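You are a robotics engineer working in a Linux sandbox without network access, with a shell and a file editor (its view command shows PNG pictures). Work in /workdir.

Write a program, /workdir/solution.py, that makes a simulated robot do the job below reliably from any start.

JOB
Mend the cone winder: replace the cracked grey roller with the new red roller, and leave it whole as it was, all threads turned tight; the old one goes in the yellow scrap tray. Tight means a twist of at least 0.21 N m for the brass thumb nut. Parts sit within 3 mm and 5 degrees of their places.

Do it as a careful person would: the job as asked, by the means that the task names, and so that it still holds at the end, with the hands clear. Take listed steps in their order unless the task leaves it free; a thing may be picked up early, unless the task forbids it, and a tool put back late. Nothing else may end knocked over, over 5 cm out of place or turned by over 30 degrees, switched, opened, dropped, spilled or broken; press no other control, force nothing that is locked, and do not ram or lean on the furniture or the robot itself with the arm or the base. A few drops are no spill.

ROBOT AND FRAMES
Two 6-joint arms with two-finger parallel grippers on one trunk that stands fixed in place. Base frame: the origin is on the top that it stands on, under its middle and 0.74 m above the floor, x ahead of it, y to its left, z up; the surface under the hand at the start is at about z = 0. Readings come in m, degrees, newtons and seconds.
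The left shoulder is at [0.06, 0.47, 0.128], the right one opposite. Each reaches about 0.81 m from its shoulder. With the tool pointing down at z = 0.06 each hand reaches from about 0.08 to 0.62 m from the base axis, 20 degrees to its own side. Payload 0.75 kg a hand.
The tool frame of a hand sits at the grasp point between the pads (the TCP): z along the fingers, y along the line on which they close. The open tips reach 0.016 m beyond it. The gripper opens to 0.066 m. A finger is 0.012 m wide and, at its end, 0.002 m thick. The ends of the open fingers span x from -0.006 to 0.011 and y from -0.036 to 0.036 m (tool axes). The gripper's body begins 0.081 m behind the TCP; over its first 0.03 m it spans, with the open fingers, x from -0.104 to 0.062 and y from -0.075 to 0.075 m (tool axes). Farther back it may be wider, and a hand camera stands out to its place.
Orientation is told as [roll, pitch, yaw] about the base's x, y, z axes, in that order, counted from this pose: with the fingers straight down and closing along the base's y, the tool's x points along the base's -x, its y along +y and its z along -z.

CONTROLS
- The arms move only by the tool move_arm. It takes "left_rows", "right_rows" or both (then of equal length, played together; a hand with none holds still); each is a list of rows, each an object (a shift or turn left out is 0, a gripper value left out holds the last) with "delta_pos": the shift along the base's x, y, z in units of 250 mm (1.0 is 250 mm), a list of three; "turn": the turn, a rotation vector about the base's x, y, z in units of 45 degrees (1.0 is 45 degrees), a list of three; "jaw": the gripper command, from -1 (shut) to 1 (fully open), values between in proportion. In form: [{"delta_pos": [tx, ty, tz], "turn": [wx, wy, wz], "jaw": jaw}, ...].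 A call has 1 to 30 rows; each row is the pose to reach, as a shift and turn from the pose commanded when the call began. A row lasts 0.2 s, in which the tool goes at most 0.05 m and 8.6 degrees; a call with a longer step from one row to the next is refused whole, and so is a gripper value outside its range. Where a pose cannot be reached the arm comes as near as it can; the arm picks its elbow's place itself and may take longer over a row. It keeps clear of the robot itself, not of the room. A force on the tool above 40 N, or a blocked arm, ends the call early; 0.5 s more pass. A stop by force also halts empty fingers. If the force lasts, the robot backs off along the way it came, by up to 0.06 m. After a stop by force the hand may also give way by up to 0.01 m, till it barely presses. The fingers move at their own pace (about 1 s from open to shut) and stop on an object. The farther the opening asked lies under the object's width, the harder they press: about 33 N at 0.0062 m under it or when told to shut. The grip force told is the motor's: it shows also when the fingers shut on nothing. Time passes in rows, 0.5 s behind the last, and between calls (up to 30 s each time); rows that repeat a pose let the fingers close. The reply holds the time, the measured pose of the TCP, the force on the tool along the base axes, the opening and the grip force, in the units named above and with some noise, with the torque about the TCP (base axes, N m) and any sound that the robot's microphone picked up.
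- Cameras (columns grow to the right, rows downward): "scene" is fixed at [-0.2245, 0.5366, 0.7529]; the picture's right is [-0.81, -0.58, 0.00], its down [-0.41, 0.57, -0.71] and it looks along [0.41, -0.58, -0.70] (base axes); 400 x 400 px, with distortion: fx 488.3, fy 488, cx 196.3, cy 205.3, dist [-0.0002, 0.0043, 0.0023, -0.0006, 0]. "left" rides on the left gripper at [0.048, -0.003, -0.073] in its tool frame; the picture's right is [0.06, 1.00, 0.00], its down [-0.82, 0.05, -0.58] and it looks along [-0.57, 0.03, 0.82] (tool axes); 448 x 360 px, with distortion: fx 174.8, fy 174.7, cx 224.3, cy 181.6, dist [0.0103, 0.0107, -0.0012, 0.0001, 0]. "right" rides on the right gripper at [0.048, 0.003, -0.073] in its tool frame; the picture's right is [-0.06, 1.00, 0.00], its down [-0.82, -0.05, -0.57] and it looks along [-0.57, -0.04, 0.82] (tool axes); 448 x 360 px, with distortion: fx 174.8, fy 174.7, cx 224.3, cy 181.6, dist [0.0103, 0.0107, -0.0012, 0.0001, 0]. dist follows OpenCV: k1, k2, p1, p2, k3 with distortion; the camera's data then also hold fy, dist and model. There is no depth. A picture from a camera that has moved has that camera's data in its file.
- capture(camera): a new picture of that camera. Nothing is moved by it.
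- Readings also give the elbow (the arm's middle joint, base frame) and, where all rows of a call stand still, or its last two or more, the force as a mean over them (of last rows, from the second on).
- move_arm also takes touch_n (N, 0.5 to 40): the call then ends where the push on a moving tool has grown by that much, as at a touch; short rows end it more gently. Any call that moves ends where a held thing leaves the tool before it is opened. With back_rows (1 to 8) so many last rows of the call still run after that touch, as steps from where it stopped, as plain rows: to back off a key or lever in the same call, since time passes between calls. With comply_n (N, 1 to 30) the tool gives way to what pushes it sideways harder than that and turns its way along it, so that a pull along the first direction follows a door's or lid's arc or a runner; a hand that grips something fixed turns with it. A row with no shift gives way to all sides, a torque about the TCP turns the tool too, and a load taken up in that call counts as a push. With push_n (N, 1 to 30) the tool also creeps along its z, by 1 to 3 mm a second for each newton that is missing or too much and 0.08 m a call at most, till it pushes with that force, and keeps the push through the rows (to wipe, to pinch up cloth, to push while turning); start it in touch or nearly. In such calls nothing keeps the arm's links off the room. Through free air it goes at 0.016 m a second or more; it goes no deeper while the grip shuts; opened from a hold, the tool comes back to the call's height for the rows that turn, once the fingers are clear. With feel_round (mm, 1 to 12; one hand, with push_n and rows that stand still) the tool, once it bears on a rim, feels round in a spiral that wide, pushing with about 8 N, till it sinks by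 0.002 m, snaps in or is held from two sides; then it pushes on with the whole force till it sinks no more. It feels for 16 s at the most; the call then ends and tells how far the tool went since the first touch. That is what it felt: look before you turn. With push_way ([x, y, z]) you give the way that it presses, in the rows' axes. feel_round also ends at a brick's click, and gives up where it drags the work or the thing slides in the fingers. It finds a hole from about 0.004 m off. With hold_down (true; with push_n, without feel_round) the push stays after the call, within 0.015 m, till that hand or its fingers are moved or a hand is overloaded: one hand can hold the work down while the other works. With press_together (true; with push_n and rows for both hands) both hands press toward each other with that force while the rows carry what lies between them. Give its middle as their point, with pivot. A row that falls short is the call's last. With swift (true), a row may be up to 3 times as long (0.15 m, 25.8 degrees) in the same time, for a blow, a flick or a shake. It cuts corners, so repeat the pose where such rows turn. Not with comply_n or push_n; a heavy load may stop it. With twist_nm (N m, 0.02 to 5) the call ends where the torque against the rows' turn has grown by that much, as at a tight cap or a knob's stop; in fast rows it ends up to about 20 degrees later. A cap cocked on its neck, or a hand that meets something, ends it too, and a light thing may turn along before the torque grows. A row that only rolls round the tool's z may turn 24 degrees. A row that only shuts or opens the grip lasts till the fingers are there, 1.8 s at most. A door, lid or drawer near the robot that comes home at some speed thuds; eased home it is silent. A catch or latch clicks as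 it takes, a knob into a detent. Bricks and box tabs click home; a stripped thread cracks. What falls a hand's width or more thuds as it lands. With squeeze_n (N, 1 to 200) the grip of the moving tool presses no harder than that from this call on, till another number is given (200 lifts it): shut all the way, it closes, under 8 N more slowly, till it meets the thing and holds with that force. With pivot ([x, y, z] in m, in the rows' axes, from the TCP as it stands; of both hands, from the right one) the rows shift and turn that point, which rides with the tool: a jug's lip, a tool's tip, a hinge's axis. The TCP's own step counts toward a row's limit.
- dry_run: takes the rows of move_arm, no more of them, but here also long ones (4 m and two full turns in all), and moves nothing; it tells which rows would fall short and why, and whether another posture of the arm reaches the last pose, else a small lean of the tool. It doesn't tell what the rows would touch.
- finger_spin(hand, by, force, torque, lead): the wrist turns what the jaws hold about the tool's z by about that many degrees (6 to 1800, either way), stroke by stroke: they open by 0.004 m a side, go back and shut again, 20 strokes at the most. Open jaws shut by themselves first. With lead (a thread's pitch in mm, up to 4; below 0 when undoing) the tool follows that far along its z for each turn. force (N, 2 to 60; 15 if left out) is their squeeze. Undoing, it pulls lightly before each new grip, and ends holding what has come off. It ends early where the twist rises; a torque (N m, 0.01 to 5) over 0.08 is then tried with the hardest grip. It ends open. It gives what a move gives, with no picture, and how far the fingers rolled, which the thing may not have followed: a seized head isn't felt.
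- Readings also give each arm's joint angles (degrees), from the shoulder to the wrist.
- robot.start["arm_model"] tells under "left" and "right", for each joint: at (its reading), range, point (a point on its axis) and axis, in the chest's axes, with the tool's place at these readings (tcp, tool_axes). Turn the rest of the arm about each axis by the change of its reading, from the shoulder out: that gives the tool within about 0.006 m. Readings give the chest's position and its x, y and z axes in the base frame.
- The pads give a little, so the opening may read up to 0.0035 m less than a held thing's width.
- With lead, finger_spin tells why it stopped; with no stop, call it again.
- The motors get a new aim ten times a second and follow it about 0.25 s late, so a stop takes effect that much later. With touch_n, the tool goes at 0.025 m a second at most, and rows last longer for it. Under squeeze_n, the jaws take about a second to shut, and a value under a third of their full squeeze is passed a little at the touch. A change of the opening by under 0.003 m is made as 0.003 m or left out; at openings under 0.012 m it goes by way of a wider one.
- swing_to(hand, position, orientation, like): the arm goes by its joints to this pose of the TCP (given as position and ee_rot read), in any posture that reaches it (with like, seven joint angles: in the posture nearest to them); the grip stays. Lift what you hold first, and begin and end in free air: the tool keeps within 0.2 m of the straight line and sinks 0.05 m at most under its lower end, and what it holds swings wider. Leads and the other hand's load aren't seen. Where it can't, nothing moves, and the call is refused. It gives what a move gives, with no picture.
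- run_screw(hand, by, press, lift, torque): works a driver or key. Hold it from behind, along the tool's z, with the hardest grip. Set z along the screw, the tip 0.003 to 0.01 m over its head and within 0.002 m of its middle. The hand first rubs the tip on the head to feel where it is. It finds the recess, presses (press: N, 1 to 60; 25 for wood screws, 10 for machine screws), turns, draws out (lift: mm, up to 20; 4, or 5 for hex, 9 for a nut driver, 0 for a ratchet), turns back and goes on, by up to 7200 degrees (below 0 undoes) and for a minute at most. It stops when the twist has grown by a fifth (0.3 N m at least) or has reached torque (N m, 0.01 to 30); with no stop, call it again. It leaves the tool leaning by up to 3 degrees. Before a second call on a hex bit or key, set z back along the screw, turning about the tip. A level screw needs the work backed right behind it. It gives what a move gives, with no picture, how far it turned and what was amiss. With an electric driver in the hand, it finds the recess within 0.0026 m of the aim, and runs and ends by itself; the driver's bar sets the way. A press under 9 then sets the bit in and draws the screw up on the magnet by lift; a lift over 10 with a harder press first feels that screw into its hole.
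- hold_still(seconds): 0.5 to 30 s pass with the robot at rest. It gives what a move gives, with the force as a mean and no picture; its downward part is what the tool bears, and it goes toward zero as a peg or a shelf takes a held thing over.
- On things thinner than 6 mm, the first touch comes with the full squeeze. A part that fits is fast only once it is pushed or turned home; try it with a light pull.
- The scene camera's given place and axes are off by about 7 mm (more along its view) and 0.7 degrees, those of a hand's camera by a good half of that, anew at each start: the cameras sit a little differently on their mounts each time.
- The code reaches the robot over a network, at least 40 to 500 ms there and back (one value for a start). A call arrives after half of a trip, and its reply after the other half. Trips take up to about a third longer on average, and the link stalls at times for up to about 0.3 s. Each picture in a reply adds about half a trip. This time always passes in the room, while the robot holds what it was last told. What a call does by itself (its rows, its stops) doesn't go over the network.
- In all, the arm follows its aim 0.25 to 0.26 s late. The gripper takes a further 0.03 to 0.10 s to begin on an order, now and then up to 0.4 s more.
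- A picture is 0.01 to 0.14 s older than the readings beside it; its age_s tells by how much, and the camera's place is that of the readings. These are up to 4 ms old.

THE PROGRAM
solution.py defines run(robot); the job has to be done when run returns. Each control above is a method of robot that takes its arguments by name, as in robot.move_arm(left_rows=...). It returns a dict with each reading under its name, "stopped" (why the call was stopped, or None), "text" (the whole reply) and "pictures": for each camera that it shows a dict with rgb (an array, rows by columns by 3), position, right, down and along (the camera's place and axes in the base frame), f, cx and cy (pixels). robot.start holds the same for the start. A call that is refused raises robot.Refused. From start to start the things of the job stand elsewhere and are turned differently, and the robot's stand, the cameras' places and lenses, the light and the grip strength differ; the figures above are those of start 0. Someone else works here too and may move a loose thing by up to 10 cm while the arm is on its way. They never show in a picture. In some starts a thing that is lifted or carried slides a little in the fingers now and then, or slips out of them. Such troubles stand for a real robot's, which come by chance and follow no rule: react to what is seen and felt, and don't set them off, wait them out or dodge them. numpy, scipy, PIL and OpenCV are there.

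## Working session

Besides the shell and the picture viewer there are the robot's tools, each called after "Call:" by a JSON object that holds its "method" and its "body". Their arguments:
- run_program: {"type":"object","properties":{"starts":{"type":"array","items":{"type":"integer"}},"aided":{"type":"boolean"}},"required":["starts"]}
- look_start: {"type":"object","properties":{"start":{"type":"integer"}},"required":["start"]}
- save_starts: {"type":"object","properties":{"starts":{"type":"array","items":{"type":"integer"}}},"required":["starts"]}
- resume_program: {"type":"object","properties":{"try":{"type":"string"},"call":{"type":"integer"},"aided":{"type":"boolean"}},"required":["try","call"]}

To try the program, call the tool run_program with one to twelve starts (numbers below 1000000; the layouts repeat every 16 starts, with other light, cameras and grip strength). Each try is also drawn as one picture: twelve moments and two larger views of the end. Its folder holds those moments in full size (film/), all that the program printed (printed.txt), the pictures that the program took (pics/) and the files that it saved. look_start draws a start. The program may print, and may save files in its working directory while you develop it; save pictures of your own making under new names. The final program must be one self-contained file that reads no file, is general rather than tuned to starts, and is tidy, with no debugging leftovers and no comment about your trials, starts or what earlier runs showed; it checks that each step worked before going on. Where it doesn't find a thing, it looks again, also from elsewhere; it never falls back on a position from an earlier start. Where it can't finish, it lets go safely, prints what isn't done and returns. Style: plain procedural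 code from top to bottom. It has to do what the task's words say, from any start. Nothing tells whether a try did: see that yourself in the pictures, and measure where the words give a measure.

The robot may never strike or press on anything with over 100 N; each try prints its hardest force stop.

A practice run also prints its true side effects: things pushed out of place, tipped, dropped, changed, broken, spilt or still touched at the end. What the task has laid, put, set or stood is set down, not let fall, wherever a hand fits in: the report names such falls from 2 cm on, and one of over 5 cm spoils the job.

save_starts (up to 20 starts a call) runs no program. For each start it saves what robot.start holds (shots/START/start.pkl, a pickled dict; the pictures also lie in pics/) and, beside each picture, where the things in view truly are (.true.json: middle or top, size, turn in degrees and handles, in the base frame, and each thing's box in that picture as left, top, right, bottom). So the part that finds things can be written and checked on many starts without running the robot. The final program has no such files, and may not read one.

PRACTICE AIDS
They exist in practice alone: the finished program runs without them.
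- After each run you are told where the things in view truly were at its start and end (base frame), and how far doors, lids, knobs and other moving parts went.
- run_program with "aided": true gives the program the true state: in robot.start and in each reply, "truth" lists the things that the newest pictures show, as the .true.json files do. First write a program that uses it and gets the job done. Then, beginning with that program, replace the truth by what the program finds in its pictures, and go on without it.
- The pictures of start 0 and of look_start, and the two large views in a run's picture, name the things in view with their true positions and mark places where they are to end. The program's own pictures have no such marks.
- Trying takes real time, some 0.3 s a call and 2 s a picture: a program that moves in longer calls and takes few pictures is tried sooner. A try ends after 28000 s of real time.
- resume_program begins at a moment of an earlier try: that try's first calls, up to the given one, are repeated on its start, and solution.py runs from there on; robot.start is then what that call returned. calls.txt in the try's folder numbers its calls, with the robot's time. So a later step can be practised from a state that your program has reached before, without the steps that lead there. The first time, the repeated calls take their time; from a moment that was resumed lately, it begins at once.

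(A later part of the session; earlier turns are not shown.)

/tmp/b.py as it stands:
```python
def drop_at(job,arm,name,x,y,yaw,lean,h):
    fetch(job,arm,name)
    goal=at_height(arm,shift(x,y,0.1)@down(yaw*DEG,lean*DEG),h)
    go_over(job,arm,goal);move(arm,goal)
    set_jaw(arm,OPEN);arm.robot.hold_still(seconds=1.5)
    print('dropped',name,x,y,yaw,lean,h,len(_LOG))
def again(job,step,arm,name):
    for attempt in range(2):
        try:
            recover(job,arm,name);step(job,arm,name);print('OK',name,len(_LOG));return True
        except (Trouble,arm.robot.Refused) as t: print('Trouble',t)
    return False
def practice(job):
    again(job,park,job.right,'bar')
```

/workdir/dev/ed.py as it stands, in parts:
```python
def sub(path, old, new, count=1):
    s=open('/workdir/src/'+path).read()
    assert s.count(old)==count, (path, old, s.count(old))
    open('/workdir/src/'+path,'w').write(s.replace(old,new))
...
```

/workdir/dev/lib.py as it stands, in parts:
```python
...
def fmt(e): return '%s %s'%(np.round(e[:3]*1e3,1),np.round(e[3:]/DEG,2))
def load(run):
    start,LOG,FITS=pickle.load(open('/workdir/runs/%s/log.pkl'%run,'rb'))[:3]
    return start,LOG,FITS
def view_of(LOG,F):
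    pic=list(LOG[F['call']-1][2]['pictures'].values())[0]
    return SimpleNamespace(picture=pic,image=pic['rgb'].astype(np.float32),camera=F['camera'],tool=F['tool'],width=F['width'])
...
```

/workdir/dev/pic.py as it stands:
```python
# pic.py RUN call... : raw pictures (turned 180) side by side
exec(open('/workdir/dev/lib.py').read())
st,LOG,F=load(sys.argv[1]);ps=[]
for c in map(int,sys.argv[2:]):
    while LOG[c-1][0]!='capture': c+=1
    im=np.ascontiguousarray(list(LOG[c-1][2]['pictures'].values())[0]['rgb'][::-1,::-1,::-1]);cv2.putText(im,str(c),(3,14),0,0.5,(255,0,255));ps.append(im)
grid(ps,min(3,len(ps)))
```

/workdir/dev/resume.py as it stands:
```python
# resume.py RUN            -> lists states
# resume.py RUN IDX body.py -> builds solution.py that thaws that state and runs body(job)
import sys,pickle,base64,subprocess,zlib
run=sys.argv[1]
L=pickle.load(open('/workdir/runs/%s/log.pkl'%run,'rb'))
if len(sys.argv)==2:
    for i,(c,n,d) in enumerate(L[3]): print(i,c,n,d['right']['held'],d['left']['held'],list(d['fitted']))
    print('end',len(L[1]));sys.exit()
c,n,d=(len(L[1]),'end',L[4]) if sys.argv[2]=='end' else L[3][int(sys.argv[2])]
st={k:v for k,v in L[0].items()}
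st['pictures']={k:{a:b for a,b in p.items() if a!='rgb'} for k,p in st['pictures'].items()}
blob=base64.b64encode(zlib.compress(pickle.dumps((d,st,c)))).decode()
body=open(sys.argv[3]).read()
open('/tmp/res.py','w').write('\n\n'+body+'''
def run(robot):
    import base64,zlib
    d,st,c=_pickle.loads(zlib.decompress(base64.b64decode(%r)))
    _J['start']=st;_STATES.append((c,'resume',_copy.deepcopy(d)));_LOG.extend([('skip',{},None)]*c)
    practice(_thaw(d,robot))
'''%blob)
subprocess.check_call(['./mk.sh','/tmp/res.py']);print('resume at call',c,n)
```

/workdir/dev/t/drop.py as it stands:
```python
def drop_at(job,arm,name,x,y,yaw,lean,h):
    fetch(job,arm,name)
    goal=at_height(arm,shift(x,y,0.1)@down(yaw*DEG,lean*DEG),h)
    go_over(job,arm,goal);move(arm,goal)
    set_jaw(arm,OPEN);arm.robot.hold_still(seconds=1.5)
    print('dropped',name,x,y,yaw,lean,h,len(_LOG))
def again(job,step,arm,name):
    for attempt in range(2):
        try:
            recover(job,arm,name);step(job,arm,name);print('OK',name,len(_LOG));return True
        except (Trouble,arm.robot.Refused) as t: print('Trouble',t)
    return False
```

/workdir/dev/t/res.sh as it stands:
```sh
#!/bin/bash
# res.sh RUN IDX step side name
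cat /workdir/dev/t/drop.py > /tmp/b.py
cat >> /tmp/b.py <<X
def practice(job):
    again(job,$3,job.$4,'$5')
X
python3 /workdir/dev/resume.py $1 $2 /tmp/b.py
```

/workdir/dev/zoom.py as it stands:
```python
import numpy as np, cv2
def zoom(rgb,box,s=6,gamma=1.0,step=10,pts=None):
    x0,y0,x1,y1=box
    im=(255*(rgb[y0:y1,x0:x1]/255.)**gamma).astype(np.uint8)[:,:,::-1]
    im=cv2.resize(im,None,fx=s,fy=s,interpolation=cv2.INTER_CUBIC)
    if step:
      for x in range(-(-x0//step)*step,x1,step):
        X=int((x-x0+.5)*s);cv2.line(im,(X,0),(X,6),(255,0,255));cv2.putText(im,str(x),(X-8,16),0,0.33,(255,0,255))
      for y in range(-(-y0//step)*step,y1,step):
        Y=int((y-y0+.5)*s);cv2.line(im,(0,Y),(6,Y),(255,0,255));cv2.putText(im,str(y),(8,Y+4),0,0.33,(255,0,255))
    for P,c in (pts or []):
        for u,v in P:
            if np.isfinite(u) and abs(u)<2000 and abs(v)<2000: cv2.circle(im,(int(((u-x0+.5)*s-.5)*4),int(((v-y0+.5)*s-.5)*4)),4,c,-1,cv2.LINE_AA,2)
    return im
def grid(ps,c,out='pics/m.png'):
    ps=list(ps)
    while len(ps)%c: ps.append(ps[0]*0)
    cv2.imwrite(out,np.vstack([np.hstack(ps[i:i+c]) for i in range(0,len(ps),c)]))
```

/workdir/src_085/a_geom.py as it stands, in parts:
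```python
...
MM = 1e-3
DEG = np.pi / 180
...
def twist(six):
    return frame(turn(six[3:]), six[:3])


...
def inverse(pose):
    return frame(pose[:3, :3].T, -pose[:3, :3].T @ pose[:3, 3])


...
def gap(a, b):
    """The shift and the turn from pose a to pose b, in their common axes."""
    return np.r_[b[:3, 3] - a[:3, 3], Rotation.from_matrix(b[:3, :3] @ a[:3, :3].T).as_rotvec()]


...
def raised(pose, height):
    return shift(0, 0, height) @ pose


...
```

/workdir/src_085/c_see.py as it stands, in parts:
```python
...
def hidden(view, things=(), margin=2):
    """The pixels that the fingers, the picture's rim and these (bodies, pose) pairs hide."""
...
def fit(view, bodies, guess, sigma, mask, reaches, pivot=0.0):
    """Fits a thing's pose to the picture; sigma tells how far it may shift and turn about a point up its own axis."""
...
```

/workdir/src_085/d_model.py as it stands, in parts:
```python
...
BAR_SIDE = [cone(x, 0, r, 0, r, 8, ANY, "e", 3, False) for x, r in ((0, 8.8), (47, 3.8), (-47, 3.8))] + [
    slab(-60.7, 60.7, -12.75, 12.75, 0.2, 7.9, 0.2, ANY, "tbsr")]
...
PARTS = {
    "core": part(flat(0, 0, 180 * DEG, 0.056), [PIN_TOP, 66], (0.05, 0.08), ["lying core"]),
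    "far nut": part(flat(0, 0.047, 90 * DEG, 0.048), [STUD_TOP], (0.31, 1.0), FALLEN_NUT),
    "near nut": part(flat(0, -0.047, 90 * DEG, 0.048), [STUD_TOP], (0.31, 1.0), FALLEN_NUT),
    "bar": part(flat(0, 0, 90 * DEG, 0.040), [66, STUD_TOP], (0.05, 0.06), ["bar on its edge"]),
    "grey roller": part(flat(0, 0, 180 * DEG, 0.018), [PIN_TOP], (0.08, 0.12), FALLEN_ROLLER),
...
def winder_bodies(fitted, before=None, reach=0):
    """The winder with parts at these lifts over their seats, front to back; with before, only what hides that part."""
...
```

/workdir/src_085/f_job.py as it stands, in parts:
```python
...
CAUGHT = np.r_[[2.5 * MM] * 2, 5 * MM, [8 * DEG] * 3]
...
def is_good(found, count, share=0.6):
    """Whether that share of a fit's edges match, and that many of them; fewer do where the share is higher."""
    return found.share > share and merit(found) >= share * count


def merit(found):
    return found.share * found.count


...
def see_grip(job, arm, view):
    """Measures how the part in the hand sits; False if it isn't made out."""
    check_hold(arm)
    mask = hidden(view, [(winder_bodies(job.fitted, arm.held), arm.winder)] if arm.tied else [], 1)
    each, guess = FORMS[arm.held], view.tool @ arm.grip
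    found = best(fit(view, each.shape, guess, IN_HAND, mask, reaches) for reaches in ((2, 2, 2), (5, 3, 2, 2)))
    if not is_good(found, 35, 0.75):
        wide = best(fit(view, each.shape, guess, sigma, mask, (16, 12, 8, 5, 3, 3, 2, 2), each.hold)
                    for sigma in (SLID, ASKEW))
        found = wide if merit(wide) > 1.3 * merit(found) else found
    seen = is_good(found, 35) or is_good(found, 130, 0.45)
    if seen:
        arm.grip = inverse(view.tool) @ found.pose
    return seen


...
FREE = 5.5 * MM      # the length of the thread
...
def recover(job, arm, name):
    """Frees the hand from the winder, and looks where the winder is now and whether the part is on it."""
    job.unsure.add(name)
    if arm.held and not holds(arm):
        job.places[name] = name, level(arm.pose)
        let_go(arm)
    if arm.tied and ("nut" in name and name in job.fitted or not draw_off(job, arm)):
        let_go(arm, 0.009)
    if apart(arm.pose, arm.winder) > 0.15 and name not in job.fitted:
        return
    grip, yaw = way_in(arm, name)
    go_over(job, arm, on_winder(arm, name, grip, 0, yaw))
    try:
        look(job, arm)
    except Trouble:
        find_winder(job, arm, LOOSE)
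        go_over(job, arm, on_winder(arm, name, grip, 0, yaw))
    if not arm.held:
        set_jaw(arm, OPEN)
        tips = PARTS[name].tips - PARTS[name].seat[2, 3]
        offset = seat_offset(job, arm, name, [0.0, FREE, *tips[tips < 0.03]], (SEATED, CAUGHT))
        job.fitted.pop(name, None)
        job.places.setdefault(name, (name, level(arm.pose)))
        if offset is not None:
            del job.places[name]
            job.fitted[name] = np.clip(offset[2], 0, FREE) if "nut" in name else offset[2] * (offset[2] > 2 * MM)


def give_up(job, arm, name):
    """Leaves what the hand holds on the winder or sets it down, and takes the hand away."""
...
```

View /workdir/pics/m.png

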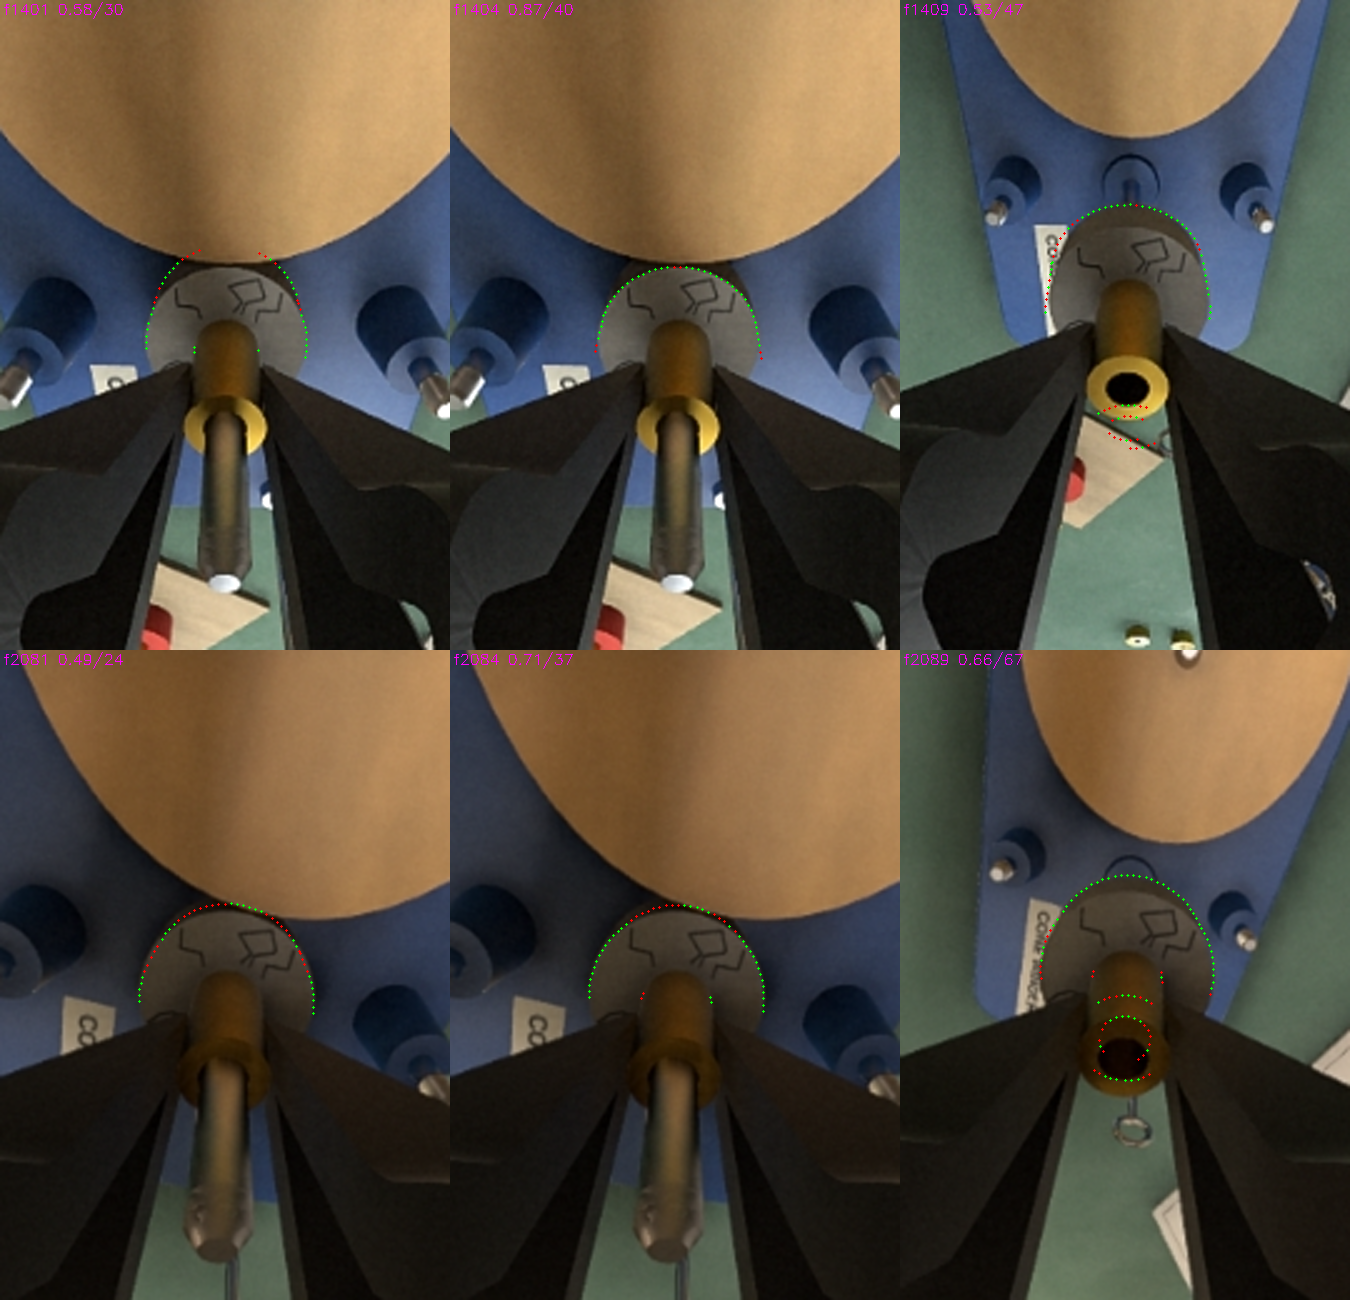

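```bash
cd /workdir && cat > /tmp/e.py <<'E'
exec(open('dev/ed.py').read())
sub('f_job.py','''    if not is_good(found, 35, 0.75):
        wide''','''    if not is_good(found, 35, 0.75) and arm.held not in job.fitted:
        wide''')
E
python3 /tmp/e.py; awk '$1>=626 && $1<=765' runs/085_start113/trace.txt | cut -c1-170 | head -70; python3 dev/pic.py 085_start113 630 633 636 640 720 750
```

```text
 626   !! DROP near nut at [ 231. -354.   36.]
 628   XX go_over: the near nut slipped
 628 recover ['near nut']
 629 park ['near nut']
 629  take_from_table ['near nut']
 629   locate ['near nut']
 629    close_in ['near nut']
 632     loose  none, best ['f973 0.25/13 [ 211 -340    2]', 'f979 0.21/12 [ 211 -339    2]']
 635    loose nut on its rim [ 159 -264    2] 17 f1058 0.47/9 
 635    close_in ['near nut']
 637     loose  none, best ['f1101 0.66/29 [ 174 -290    4]', 'f1108 0.60/28 [ 174 -289    5]']
 640    loose  none, best ['f1229 0.88/14 [147  58  17]', 'f1233 0.81/13 [147  52  20]']
 642    loose  none, best ['f1259 0.82/33 [ 299 -488    0]', 'f1263 0.82/33 [ 299 -488    0]']
 644    loose  none, best ['f1344 0.81/26 [ 401 -206    3]', 'f1345 0.72/21 [ 359 -201    1]']
 646    loose nut on its rim [188   2  34] 6 f1446 0.50/13; nut on its rim [138  31  34] 27 f1447 0.46/11 
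 646    close_in ['near nut']
 648     loose  none, best ['f1522 0.66/19 [191   3   3]', 'f1528 0.63/19 [191   1  14]']
 648    close_in ['near nut']
 650     loose  none, best ['f1620 0.53/17 [148  52  15]', 'f1623 0.48/16 [136  44  13]']
 650    XX locate: the near nut is not to be seen within reach
 650 recover ['near nut']
 652  look f1648 0.83/228 W [138.4 -65.7 0.9 | 0.1 0.3 -95.1]
 654  look f1649 0.80/223 W [138.4 -65.6 0.9 | 0.1 0.3 -95.1]
 654  seat near nut f1655 0.23/17 False
 654 park ['near nut']
 654  take_from_table ['near nut']
 654   locate ['near nut']
 654    close_in ['near nut']
 656     loose  none, best ['f1660 0.27/14 [ 211 -340    2]', 'f1666 0.22/13 [ 211 -339    2]']
 659    loose near nut [ 167 -261    4] 0 f1687 0.44/15; nut on its rim [ 178 -258    2] 12 f1741 0.58/11 
 659    close_in ['near nut']
 661     loose  none, best ['f1818 0.60/29 [ 188 -278    4]', 'f1817 0.59/29 [ 189 -278    5]']
 664    loose nut on its rim [ 190 -272    2] 0 f1960 0.52/11; nut on its rim [ 180 -267    2] 86 f1963 0.48/10 
 664    close_in ['near nut']
 666     loose  none, best ['f1996 0.49/22 [ 183 -280    2]', 'f2000 0.50/21 [ 192 -296   10]']
 668    loose  none, best ['f2126 0.85/34 [ 299 -487   -1]', 'f2123 0.82/33 [ 299 -488    0]']
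 670    loose  none, best ['f2208 0.68/21 [ 400 -206    3]', 'f2207 0.82/14 [147  66   3]']
 672    loose nut on its rim [138  31  33] 27 f2310 0.50/12; nut on its rim [130  31  32] 120 f2313 0.42/11 
 672    close_in ['near nut']
 674     loose  none, best ['f2396 0.56/18 [148  52  14]', 'f2390 0.43/13 [148  56   3]']
 674    XX locate: the near nut is not to be seen within reach
 674 recover ['near nut']
 676  look f2422 0.94/262 W [137.9 -65.7 0.8 | 0.1 0.3 -95.1]
 678  look f2423 0.83/231 W [138.0 -65.6 0.8 | 0.1 0.3 -95.1]
 678  seat near nut f2429 0.24/18 False
 678 park ['near nut']
 678  take_from_table ['near nut']
 678   locate ['near nut']
 678    close_in ['near nut']
 680     loose  none, best ['f2446 0.23/14 [ 211 -341    2]', 'f2434 0.23/12 [ 211 -340    2]']
 683    loose near nut [ 167 -261    3] 0 f2465 0.41/14; nut on its rim [ 179 -259    2] 12 f2515 0.53/10 
 683    close_in ['near nut']
 685     loose  none, best ['f2598 0.80/32 [ 189 -277    7]', 'f2586 0.75/36 [ 186 -281    5]']
 688    loose nut on its rim [ 189 -273    2] 1 f2735 0.48/10 
 688    close_in ['near nut']
 690     loose  none, best ['f2782 0.47/21 [ 191 -291    6]', 'f2822 0.50/19 [ 178 -276    1]']
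 692    loose  none, best ['f2848 0.82/33 [ 299 -488   -1]', 'f2851 0.82/33 [ 299 -488   -1]']
 694    loose  none, best ['f2933 0.81/26 [ 401 -206    3]', 'f2934 0.79/22 [ 359 -201    1]']
 696    loose nut on its rim [139  32  33] 24 f3036 0.52/12 
 696    close_in ['near nut']
 698     loose  none, best ['f3118 0.44/14 [148  52  15]', 'f3119 0.41/15 [149  23  14]']
 698    XX locate: the near nut is not to be seen within reach
 698 recover ['near nut']
 700  look f3147 0.92/255 W [138.1 -65.5 0.7 | 0.1 0.3 -95.1]
 702  look f3148 0.88/242 W [138.3 -65.6 0.6 | 0.1 0.3 -95.1]
 702  seat near nut f3154 0.14/11 False
 702 park ['near nut']
 702  take_from_table ['near nut']
 702   locate ['near nut']
 702    close_in ['near nut']
```

View /workdir/pics/m.png

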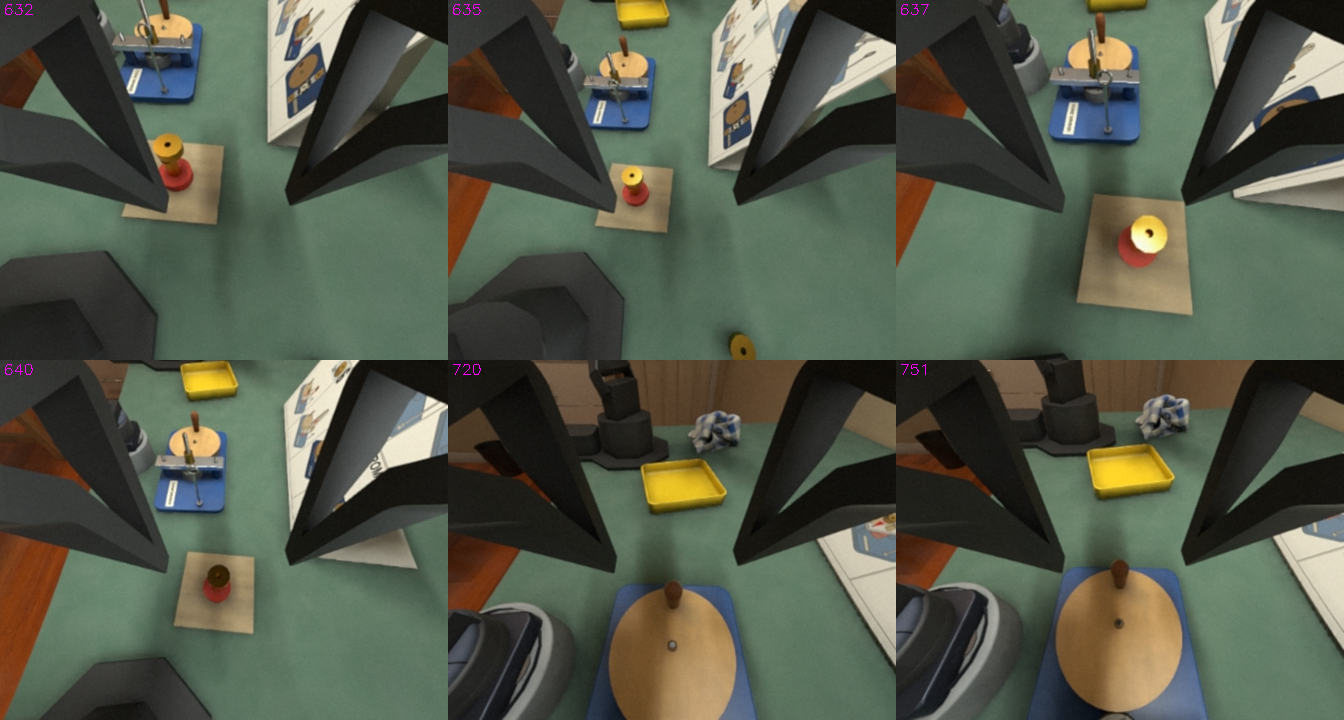

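```bash
cd /workdir && awk '$1>=610 && $1<=735' runs/085_start118/trace.txt | cut -c1-190 | grep -v "^ *[0-9]*  *\(park\|locate\|take_from\)" | head -60; python3 dev/pic.py 085_start118 620 623 626 660 684 690
```

```text
 614    slide True [-1.1 -1.2 0.1 | -0.3 -0.2 0.3] w 25.2 F [  1   0 -12] b -2.6 Tz 0.06
 615    look f1251 1.00/269 W [135.7 -111.7 0.5 | 0.0 0.1 -81.7] held 0.75/201 grip [-0.3 -0.5 0.0 | -0.5 -0.2 0.3] seat [0.5 1.2 69.2 | 0.3 -0.0 -0.0]
 616  set_down ['bar']
 617   !! DROP bar at [ 150. -162.  115.]
 619   XX go_over: the bar slipped
 619 recover ['bar']
 622  look f1254 0.90/321 W [135.6 -111.9 0.5 | 0.0 0.2 -81.7]
 624  look f1255 0.91/345 W [135.3 -111.9 0.4 | -0.0 0.2 -81.7]
 624  seat bar f1263 0.82/135 [-0.1 2.0 21.7 | -0.9 1.0 3.6]
 624  take_off ['bar']
 626   look f1264 0.98/344 W [135.4 -111.9 0.6 | 0.0 0.3 -81.6]
 628   look f1265 0.96/323 W [135.1 -111.6 0.6 | -0.0 0.1 -81.6]
 632   slide True [-0.8 -0.4 -0.0 | -0.2 0.0 -0.2] w 40.8 F [0 3 8] b 1.1 Tz 0.03
 634   settle True [0.4 0.0 0.4 | 0.1 -0.0 -0.0]
 636   XX take_off: the fingers missed the bar
 636 recover ['bar']
 639  look f1266 0.99/299 W [136.1 -108.3 0.2 | 0.0 0.4 -81.5]
 641  look f1267 0.98/322 W [136.1 -108.3 0.1 | 0.0 0.4 -81.5]
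 641  seat bar f1275 0.73/122 [-0.9 2.4 13.6 | -3.6 -0.5 -0.2]
 641  take_off ['bar']
 643   look f1276 0.96/339 W [135.6 -108.5 0.3 | -0.0 0.4 -81.5]
 645   look f1277 0.92/319 W [135.5 -108.0 0.3 | -0.1 0.4 -81.4]
 649   slide True [0.7 -0.2 0.7 | 0.2 -0.0 0.1] w 40.8 F [0 2 7] b 0.0 Tz -0.04
 657   settle True [0.1 -0.1 0.2 | 0.2 -0.0 0.0]
 659   XX take_off: the fingers missed the bar
 659 recover ['bar']
 662  look f1278 0.98/311 W [136.1 -108.3 0.3 | 0.1 0.2 -81.5]
 664  look f1279 0.99/336 W [135.8 -108.5 0.2 | 0.0 0.3 -81.5]
 664  seat bar f1287 0.82/140 [-0.7 -0.3 21.4 | 7.1 1.9 -0.1]
 664  take_off ['bar']
 666   look f1288 0.97/340 W [135.5 -108.2 0.6 | 0.1 0.3 -81.5]
 668   look f1289 0.97/322 W [135.4 -108.2 0.6 | 0.0 0.3 -81.4]
 672   slide True [0.4 -0.1 -0.3 | -0.2 0.2 -0.0] w 41.7 F [1 2 8] b 0.6 Tz -0.05
 672   settle True [0.4 -0.1 -0.3 | -0.2 0.2 -0.0]
 674   XX take_off: the fingers missed the bar
 674 recover ['bar']
 677  look f1290 0.99/319 W [136.4 -113.1 0.7 | 0.0 0.1 -81.7]
 679  look f1291 0.99/340 W [136.2 -113.2 0.5 | 0.0 0.1 -81.7]
 679  seat bar f1299 0.27/44 False
 679    close_in ['bar']
 681     loose bar on its edge [145 -88  33] 12 f1411 0.85/112; bar [ 126 -105   16] 10 f1308 0.61/51 
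 682     reach yaw 12 tilt 15
 685     loose bar [ 131 -112   40] 173 f1465 0.61/53 
 686     reach yaw -7 tilt 0
 690     loose  none, best ['f1697 0.71/81 [ 145 -100   25]', 'f1623 0.70/73 [ 131 -107   39]']
 693    loose bar [ 146 -108   32] 175 f1772 0.63/44; bar [ 151 -104   13] 175 f1766 0.46/32 
 693    close_in ['bar']
 695     loose bar on its edge [ 141 -111   31] 174 f1925 0.69/64; bar [ 146 -107   31] 175 f1822 0.57/44 
 696     reach yaw -6 tilt 0
 699     loose bar [ 135 -111   45] 172 f2012 0.68/77 
 700     reach yaw -8 tilt 0
 704     loose  none, best ['f2170 0.68/96 [ 134 -112   51]', 'f2169 0.68/95 [ 135 -112   55]']
 704    close_in ['bar']
 707     loose bar [ 147 -107   36] 175 f2279 0.65/69; bar [ 140 -101   15] 174 f2273 0.61/52 
 708     reach yaw -5 tilt 0
 711     loose  none, best ['f2467 0.77/97 [ 134 -112   50]', 'f2474 0.74/95 [ 134 -112   50]']
 713    loose  none, best ['f2592 0.57/58 [260 -40  -1]', 'f2599 0.51/53 [255 -41  11]']
 715    loose  none, best ['f2626 0.49/65 [279 -67  -2]', 'f2647 0.49/73 [258  -2  -2]']
 717    loose  none, best ['f2700 0.61/69 [ 271 -232    0]', 'f2699 0.57/70 [ 273 -260   -1]']
 719    loose  none, best ['f2739 0.56/48 [ 270 -281    2]', 'f2735 0.49/35 [ 292 -274    3]']
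```

View /workdir/pics/m.png

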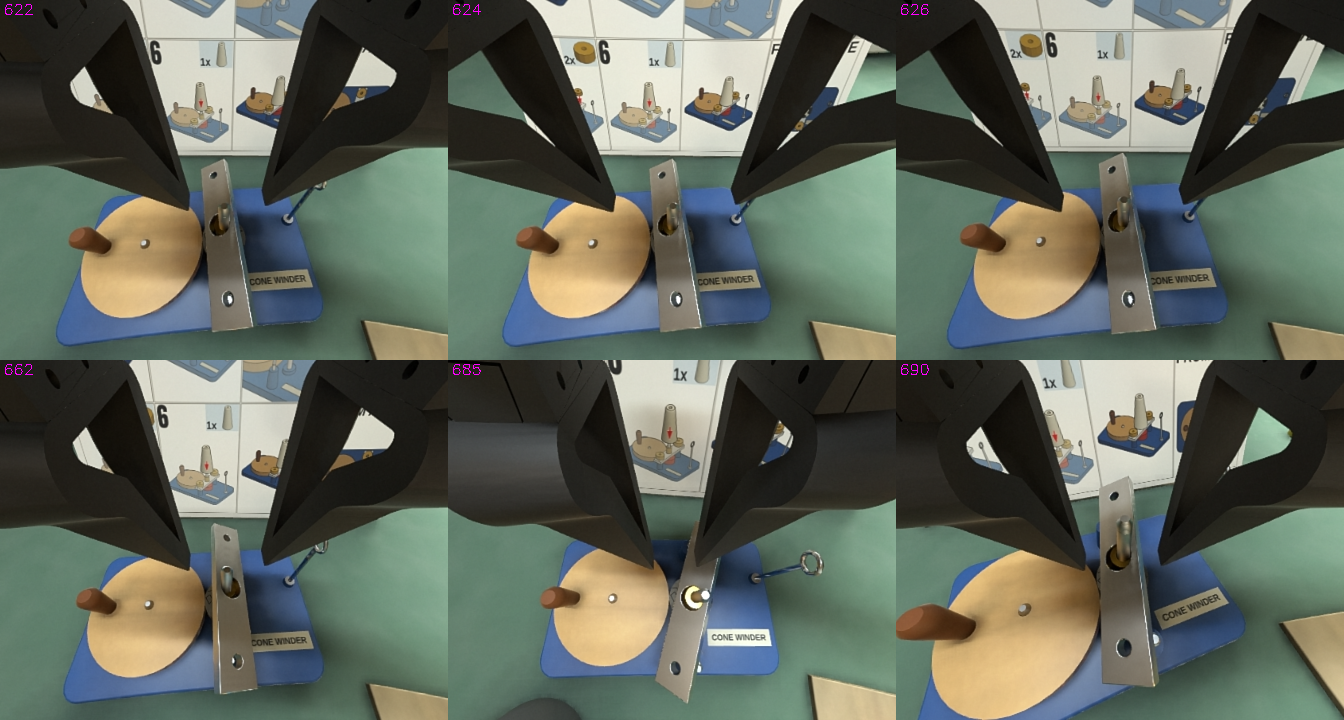

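```bash
cd /workdir && python3 - <<'E'
exec(open('/workdir/dev/lib.py').read())
st,LOG,F=load('085_start118')
for c in (634,635,636,657,658,659,672,673,674):
    n,k,r=LOG[c-1];print(c,n,r['right_gripper_width'],r['right_grasp_force'],r['right_position'],r['right_contact_force'])
v=view_of(LOG,F[1265]);L=pickle.load(open('runs/085_start118/log.pkl','rb'))
W=F[1265]['pose'];seat=W@PARTS['bar'].seat
res=[]
mask=hidden(v,[(winder_bodies({'grey roller':0},'bar'),W)])
for roll,pitch,z in product(range(-40,41,10),(-10,0,10),(18,26)):
    r=fit(v,BAR_SIDE,raised(seat,z*MM)@twist([0,0,0,roll*DEG,pitch*DEG,0]),CAUGHT,mask,(7,5,3,2,2),0.004);res.append(r)
res.sort(key=lambda r:-merit(r))
for r in res[:5]: print('%.2f/%d'%(r.share,r.count),fmt(gap(np.eye(4),inverse(seat)@r.pose)))
E
python3 dev/pic.py 085_start118 628 645 668 685 690 704;python3 - <<'E'
import cv2
im=cv2.imread('/workdir/pics/m.png');import numpy as np
ps=[cv2.resize(im[r*360+110:r*360+360,c*448+130:c*448+330],None,fx=2,fy=2,interpolation=cv2.INTER_CUBIC) for r in (0,1) for c in range(3)]
cv2.imwrite('/workdir/pics/m.png',np.vstack([np.hstack(ps[:3]),np.hstack(ps[3:])]))
E
```

```text
634 move_arm 0.0408 0.0 [0.1469, -0.1067, 0.0828] [-0.6, -5.5, -1.6]
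635 move_arm 0.0151 21.6 [0.1469, -0.1066, 0.0831] [-0.3, -4.3, 0.9]
636 move_arm 0.0388 0.1 [0.1487, -0.1125, 0.0828] [1.6, -8.6, 5.2]
657 move_arm 0.0408 0.0 [0.1476, -0.1033, 0.0745] [-1.7, -5.3, -2.9]
658 move_arm 0.0167 21.6 [0.1472, -0.1015, 0.0751] [0.5, -0.6, -1.1]
659 move_arm 0.0406 0.1 [0.1471, -0.1019, 0.0752] [-0.3, -1.5, -1.2]
672 move_arm 0.0417 0.0 [0.1471, -0.1035, 0.0832] [1.2, 2.5, 7.6]
673 move_arm 0.0151 22.4 [0.1462, -0.1022, 0.0826] [-0.4, 4.0, 8.5]
674 move_arm 0.0398 0.2 [0.1443, -0.0969, 0.0834] [-0.9, 8.6, 1.6]
0.81/229 [ 0.3  1.  21.9] [-8.41  2.11  3.81]
0.81/229 [ 0.1  2.5 21.9] [5.07 2.75 3.5 ]
0.81/225 [-0.   2.5 21.3] [5.38 3.31 3.5 ]
0.80/226 [ 0.3  1.  22. ] [-8.43  2.14  3.82]
0.83/218 [ 0.4  0.2 22.4] [-26.88   0.69   4.01]
```

View /workdir/pics/m.png

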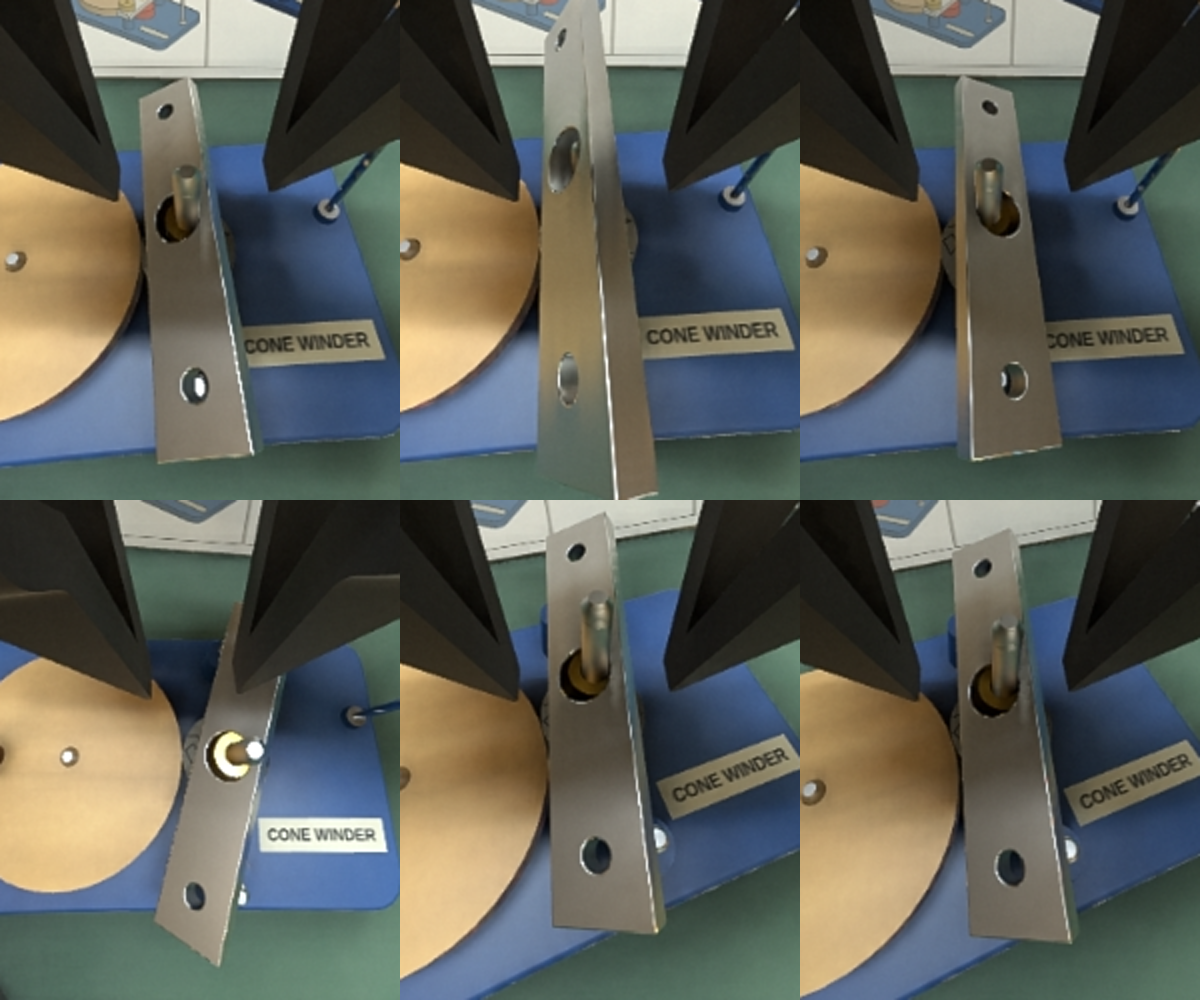

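```bash
cd /workdir && cat > /tmp/e.py <<'E'
exec(open('dev/ed.py').read())
sub('f_job.py','''            job.fitted[name] = np.clip(offset[2], 0, FREE) if "nut" in name else offset[2] * (offset[2] > 2 * MM)
''','''            job.fitted[name] = np.clip(offset[2], 0, FREE) if "nut" in name else offset[2] * (offset[2] > 2 * MM)
            if name == "bar" and offset[2] > 0.012:  # one edge may hang low
                job.fitted[name] -= 7 * MM
''')
E
python3 /tmp/e.py; python3 dev/resume.py 085_start118 | grep " 619 "
```

```text
43 619 recover bar None ['grey roller']
```

```bash
cd /workdir && dev/t/res.sh 085_start118 43 park right bar
```

```text
resume at call 619 recover
```

Call:
{"method": "resume_program", "body": {"try": "runs/085_start118", "call": 619}}

```text
start 118: the program ran to its end; ended at 1266 s after 69 calls; force stops 0; side effects: none; picture: runs/086_start118/film.png
truly, at the start (base frame, m): blue winder base middle [0.145, -0.085, 0.052], turned -82.0 degrees; crank wheel middle [0.139, -0.04, 0.043], turned -82.0 degrees; new red roller middle [0.038, -0.288, 0.03], turned -92.0 degrees; bridge bar middle [0.149, -0.112, 0.044], turned -82.0 degrees; cream winding core middle [0.149, -0.112, 0.099], turned -82.0 degrees; brass thumb nut middle [0.102, -0.118, 0.055], turned -82.0 degrees; brass thumb nut middle [0.195, -0.106, 0.055], turned -82.0 degrees; cracked grey roller middle [0.149, -0.112, 0.042], turned -82.0 degrees; scrap top [0.039, 0.25, 0.004], turned -85.0 degrees; blue towel middle [0.24, 0.516, 0.026], its own corners [[0.184, 0.43, 0.009], [0.217, 0.485, 0.001], [0.275, 0.6, 0.001], [0.18, 0.48, 0.014]], 16% lying open; cone winder leaflet middle [0.373, -0.115, 0.133], turned -87.0 degrees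; spares board middle [0.038, -0.288, 0.003], turned -92.0 degrees
truly, at the end (base frame, m): blue winder base middle [0.144, -0.087, 0.052], turned -83.0 degrees; crank wheel middle [0.138, -0.043, 0.043], turned -83.0 degrees; new red roller middle [0.038, -0.288, 0.03], turned -92.0 degrees; bridge bar middle [0.307, -0.63, 0.004], turned -92.0 degrees; cream winding core middle [0.401, -0.566, 0.043], turned -91.0 degrees; brass thumb nut middle [0.363, -0.49, 0.008], turned -113.0 degrees; brass thumb nut middle [0.307, -0.489, 0.008], turned -158.0 degrees; cracked grey roller middle [0.146, -0.114, 0.042], turned -73.0 degrees; scrap top [0.039, 0.25, 0.004], turned -85.0 degrees; blue towel middle [0.24, 0.516, 0.026], its own corners [[0.184, 0.43, 0.009], [0.217, 0.485, 0.001], [0.275, 0.6, 0.001], [0.18, 0.48, 0.014]], 16% lying open; yellow scrap tray middle [0.039, 0.25, 0.013], turned -85.0 degrees; spares board middle [0.038, -0.288, 0.003], turned -92.0 degrees
 644    XX look: the bar is not to be seen in the hand
Trouble the bar is not to be seen in the hand
 646  XX look: the bar is not to be seen in the hand
OK bar 688
cpu 3.7 calls 688 pics 16
```

```bash
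cd /workdir && cut -c1-200 runs/086_start118/trace.txt | head -50; grep -n "DROP" runs/085_start119/trace.txt
```

```text
 619 recover ['bar']
 622  look f0 0.90/325 W [135.6 -111.6 0.2 | 0.0 0.2 -81.7]
 624  look f1 0.90/347 W [135.6 -111.7 0.3 | -0.0 0.2 -81.7]
 624  seat bar f9 0.72/125 [-0.2 1.9 21.7 | -0.8 0.9 3.6]
 624 park ['bar']
 624  take_off ['bar']
 626   look f10 0.97/340 W [135.6 -111.7 0.4 | 0.1 0.3 -81.6]
 628   look f11 0.94/326 W [135.3 -111.5 0.5 | -0.0 0.2 -81.6]
 633   slide True [-0.0 -0.4 0.5 | -0.2 0.2 0.0] w 40.8 F [ -2 -10   0] b 0.3 Tz 0.02
 633   settle True [-0.0 -0.4 0.5 | -0.2 0.2 0.0]
 635   look f14 0.92/314 W [134.8 -111.7 0.7 | -0.2 0.1 -81.5] held 0.61/108 grip [-1.7 -0.3 0.9 | -0.1 -0.2 0.7] seat [-2.1 1.9 15.5 | 0.6 -0.4 0.8]
 635   draw_off 
 643    slide True [-1.4 0.1 -1.1 | 0.1 0.2 0.2] w 24.8 F [  0  -1 -10] b -0.8 Tz 0.02
 644    grip False f18 0.47/123 [-1.7 -0.3 0.9 | -0.1 -0.2 0.7]
 644    XX look: the bar is not to be seen in the hand
 644 recover ['bar']
 645  carried at 112
 646  grip False f22 0.47/122 [-1.7 -0.3 0.9 | -0.1 -0.2 0.7]
 646  XX look: the bar is not to be seen in the hand
 647  carried at 223
 649  carried at 113
 649 park ['bar']
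 650  grip False f32 0.37/92 [-1.7 -0.3 0.9 | -0.1 -0.2 0.7]
 650  lay_for_righting ['bar']
 650   set_down ['bar']
 652    carried at 33
 654    grip True f36 0.67/159 [-1.2 -0.2 -1.4 | -0.1 -1.1 0.5]
 658    slide False [0.5 0.2 -5.7 | -0.2 -0.3 0.0] w 24.7 F [-19   6   3] b 3.0 Tz -0.02
 660  take_from_table ['bar']
 660   locate ['bar']
 660    close_in ['bar']
 663     loose bar [ 499 -621   -1] 90 f38 0.99/151; bar [ 499 -621   -1] 90 f37 0.99/151 
 666     loose bar [ 499 -620   -2] 90 f56 0.99/199; bar [ 499 -620   -1] 90 f55 0.98/197 
 669     loose bar [ 499 -620   -1] 90 f74 0.93/230; bar [ 499 -620   -1] 90 f73 0.92/228 
 674   slide True [-0.2 1.2 0.3 | 0.1 -0.0 -0.0] w 41.3 F [2 0 5] b 0.0 Tz 0.02
 675   settle True [-0.0 0.3 0.4 | -0.1 -0.0 0.1]
 678  grip True f92 0.82/216 [0.3 -0.7 1.3 | -0.0 1.3 -0.1]
 678  set_down ['bar']
 680   carried at 81
 682   grip True f96 0.69/180 [0.3 -0.5 1.5 | -0.1 -0.6 0.0]
 685   slide False [-2.1 1.0 -10.8 | 0.5 0.9 0.0] w 25.2 F [ 8 -3  5] b 2.5 Tz -0.02
 688  stands f98 0.81/195 [-0.4 0.3 -1.0 | -0.0 -0.7 -0.0]
19:  52   !! DROP core at [ 392. -557.   31.]
144: 461   !! DROP near nut at [ 322. -453.   25.]
196: 590  !! DROP grey roller at [162. -35.  83.]
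```

```bash
cd /workdir && awk '$1>=588 && $1<=830' runs/085_start119/trace.txt | cut -c1-170 | grep -v "^ *[0-9]*  *\(scrap\|locate\|take_from\|close_in\)" | head -75; python3 dev/pic.py 085_start119 594 600 606 640 700 815
```

```text
 588    look f771 1.00/252 W [163.2 -137.6 0.1 | 0.0 -0.0 -108.8] held 1.00/108 grip [-18.5 0.2 6.4 | -0.5 29.1 0.1] seat [1.8 -0.5 93.1 | 0.7 0.4 -151.9]
 590  !! DROP grey roller at [162. -35.  83.]
 592  XX go_over: the grey roller slipped
 592 recover ['grey roller']
 595  look f774 0.94/302 W [163.8 -137.5 0.5 | -0.3 0.0 -108.7]
 597  look f775 0.92/295 W [164.0 -137.2 0.4 | -0.3 0.1 -108.8]
 597  seat grey roller f779 0.14/13 False
 601  in tray False
 603     loose  none, best ['f809 0.34/32 [144 -15   2]', 'f815 0.30/30 [145 -13  11]']
 606    loose lying roller [ 143 -125   12] -133 f938 0.68/17; roller on its rim [ 143 -124   14] -140 f904 0.58/18 
 608     loose roller on its rim [ 140 -128   12] -137 f990 0.64/47; lying roller [ 144 -124   14] -130 f1026 0.56/39 
 608     no reach
 611     loose roller on its rim [ 142 -127   12] -138 f1130 0.67/52 
 611     no reach
 613    loose lying roller [ 142 -135    3] -80 f1254 0.75/12; roller on its rim [ 132 -100   15] -40 f1223 0.46/13 
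 615     loose roller on its rim [ 145 -123   14] -139 f1310 0.51/28 
 615     no reach
 617    loose  none, best ['f1375 0.19/12 [184 241   2]', 'f1400 0.15/14 [-30 331   1]']
 619    loose roller on its rim [268 448   5] -22 f1415 0.67/43; roller on its rim [268 426   3] 1 f1412 0.45/31 
 621     loose  none, best ['f1455 0.44/28 [271 425   0]', 'f1441 0.37/25 [271 446   3]']
 623     loose  none, best ['f1486 0.44/28 [274 408   3]', 'f1476 0.38/28 [249 443   5]']
 625     loose  none, best ['f1514 0.45/31 [259 423   3]', 'f1508 0.37/27 [242 414   2]']
 625    push_clear ['grey roller', 'roller on its rim']
 625    pushed False from [ 140. -128.   12.] to [161. -34.   0.] tool yaw -90 axis [-0.    0.18]
 625    push_clear ['grey roller', 'roller on its rim']
 625    pushed False from [ 142. -127.   12.] to [161. -34.   0.] tool yaw -90 axis [-0.    0.18]
 625    push_clear ['grey roller', 'roller on its rim']
 634     slide True [1.0 -0.3 -0.7 | 1.0 0.4 0.5] w 0.0 F [  3 -14   0] b 0.0 Tz -0.10
 638     !! move_arm t=1257.4 stopped=stopped in row 5 (left hand): the force on the tool passed its limit at 40 N (the readings are from after the stop); the commanded p
 639    pushed True from [ 145. -123.   14.] to [ 143. -142.   14.] tool yaw -0 axis [-0.   -0.49]
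 642     loose lying roller [ 143 -126   14] -139 f1586 0.94/64; lying roller [ 144 -120   23] -139 f1592 0.59/41 
 642     no reach
 645    loose lying roller [ 108 -160   18] 173 f1677 0.59/32; lying roller [ 108 -164   16] 159 f1698 0.42/22 
 647     loose  none, best ['f1758 0.32/37 [  98 -158   36]', 'f1711 0.31/34 [ 110 -160    9]']
 649    loose roller on its rim [215 -32  33] -155 f1826 0.57/23; roller on its rim [ 126 -124    4] -47 f1815 0.56/15 
 651     loose  none, best ['f1916 0.42/37 [205 -15  23]', 'f1904 0.38/31 [203 -19   3]']
 653     loose lying roller [ 143 -126   14] -139 f2085 0.80/53; lying roller [ 144 -121   22] -140 f2091 0.51/38 
 653     no reach
 655     loose lying roller [ 142 -129   10] -140 f2169 0.98/54 
 655     no reach
 657    loose  none, best ['f2223 0.15/14 [-31 328   2]', 'f2229 0.14/13 [-30 328   1]']
 659    loose roller on its rim [268 447   5] -23 f2244 0.64/43; roller on its rim [268 426   2] 1 f2241 0.42/29 
 661     loose  none, best ['f2270 0.42/28 [270 446   3]', 'f2284 0.37/23 [271 425   0]']
 663     loose  none, best ['f2354 0.43/32 [249 444   3]', 'f2365 0.44/28 [274 408   2]']
 665     loose  none, best ['f2395 0.41/26 [247 398   0]', 'f2392 0.39/26 [242 411  -1]']
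 665    push_clear ['grey roller', 'lying roller']
 665    pushed False from [ 143. -126.   14.] to [ 143. -142.   14.] tool yaw -90 axis [0.   0.17]
 665    push_clear ['grey roller', 'lying roller']
 665    pushed False from [ 143. -126.   14.] to [ 143. -142.   14.] tool yaw -90 axis [0.   0.17]
 665    push_clear ['grey roller', 'lying roller']
 665    pushed False from [ 142. -129.   10.] to [ 143. -142.   14.] tool yaw -90 axis [0.   0.17]
 665    XX locate: the grey roller is not to be seen within reach
 665 recover ['grey roller']
 669  in tray False
 671     loose lying roller [ 143 -126   14] -139 f2470 0.87/74; lying roller [ 143 -124   18] -139 f2476 0.68/58 
 671     no reach
 674    loose lying roller [ 107 -161   18] 174 f2562 0.54/26 
 676     loose  none, best ['f2636 0.40/37 [  94 -159   16]', 'f2618 0.40/26 [ 104 -152   14]']
 678    loose roller on its rim [ 143 -138    2] -2 f2702 0.48/14; lying roller [ 159 -130   14] -15 f2744 0.50/12 
 680     loose lying roller [ 143 -125   14] -138 f2830 0.80/65; lying roller [ 143 -124   17] -139 f2836 0.64/54 
 680     no reach
 682     loose lying roller [ 143 -126   14] -139 f2920 0.79/53; lying roller [ 144 -121   22] -140 f2926 0.53/38 
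 682     no reach
 684    loose  none, best ['f2968 0.33/17 [ 91 372   2]', 'f2974 0.67/6 [ 92 388   3]']
 686    loose roller on its rim [268 447   5] -22 f2989 0.70/46; lying roller [271 451   2] -18 f3002 0.53/32 
 688     loose  none, best ['f3052 0.40/31 [263 435   2]', 'f3034 0.39/30 [258 428   2]']
 690     loose  none, best ['f3108 0.43/29 [250 437   1]', 'f3090 0.34/29 [263 436   3]']
 692     loose  none, best ['f3140 0.42/27 [274 409   3]', 'f3141 0.39/26 [283 425   0]']
 692    push_clear ['grey roller', 'lying roller']
 692    pushed False from [ 143. -126.   14.] to [ 143. -142.   14.] tool yaw -90 axis [-0.    0.18]
 692    push_clear ['grey roller', 'lying roller']
 700     slide True [-0.1 -0.3 0.1 | -0.1 -0.2 -0.2] w 0.0 F [-1 -3  7] b 1.0 Tz -0.07
 705     !! move_arm t=1438.9 stopped=stopped in row 3 (left hand): the force on the tool passed its limit at 40 N (the readings are from after the stop); the commanded p
 706    pushed True from [ 143. -125.   14.] to [ 139. -146.   14.] tool yaw -49 axis [-0.  -0.5]
 709     loose lying roller [ 143 -126   14] -139 f3209 0.98/61; lying roller [ 145 -118   28] -138 f3215 0.63/41 
```

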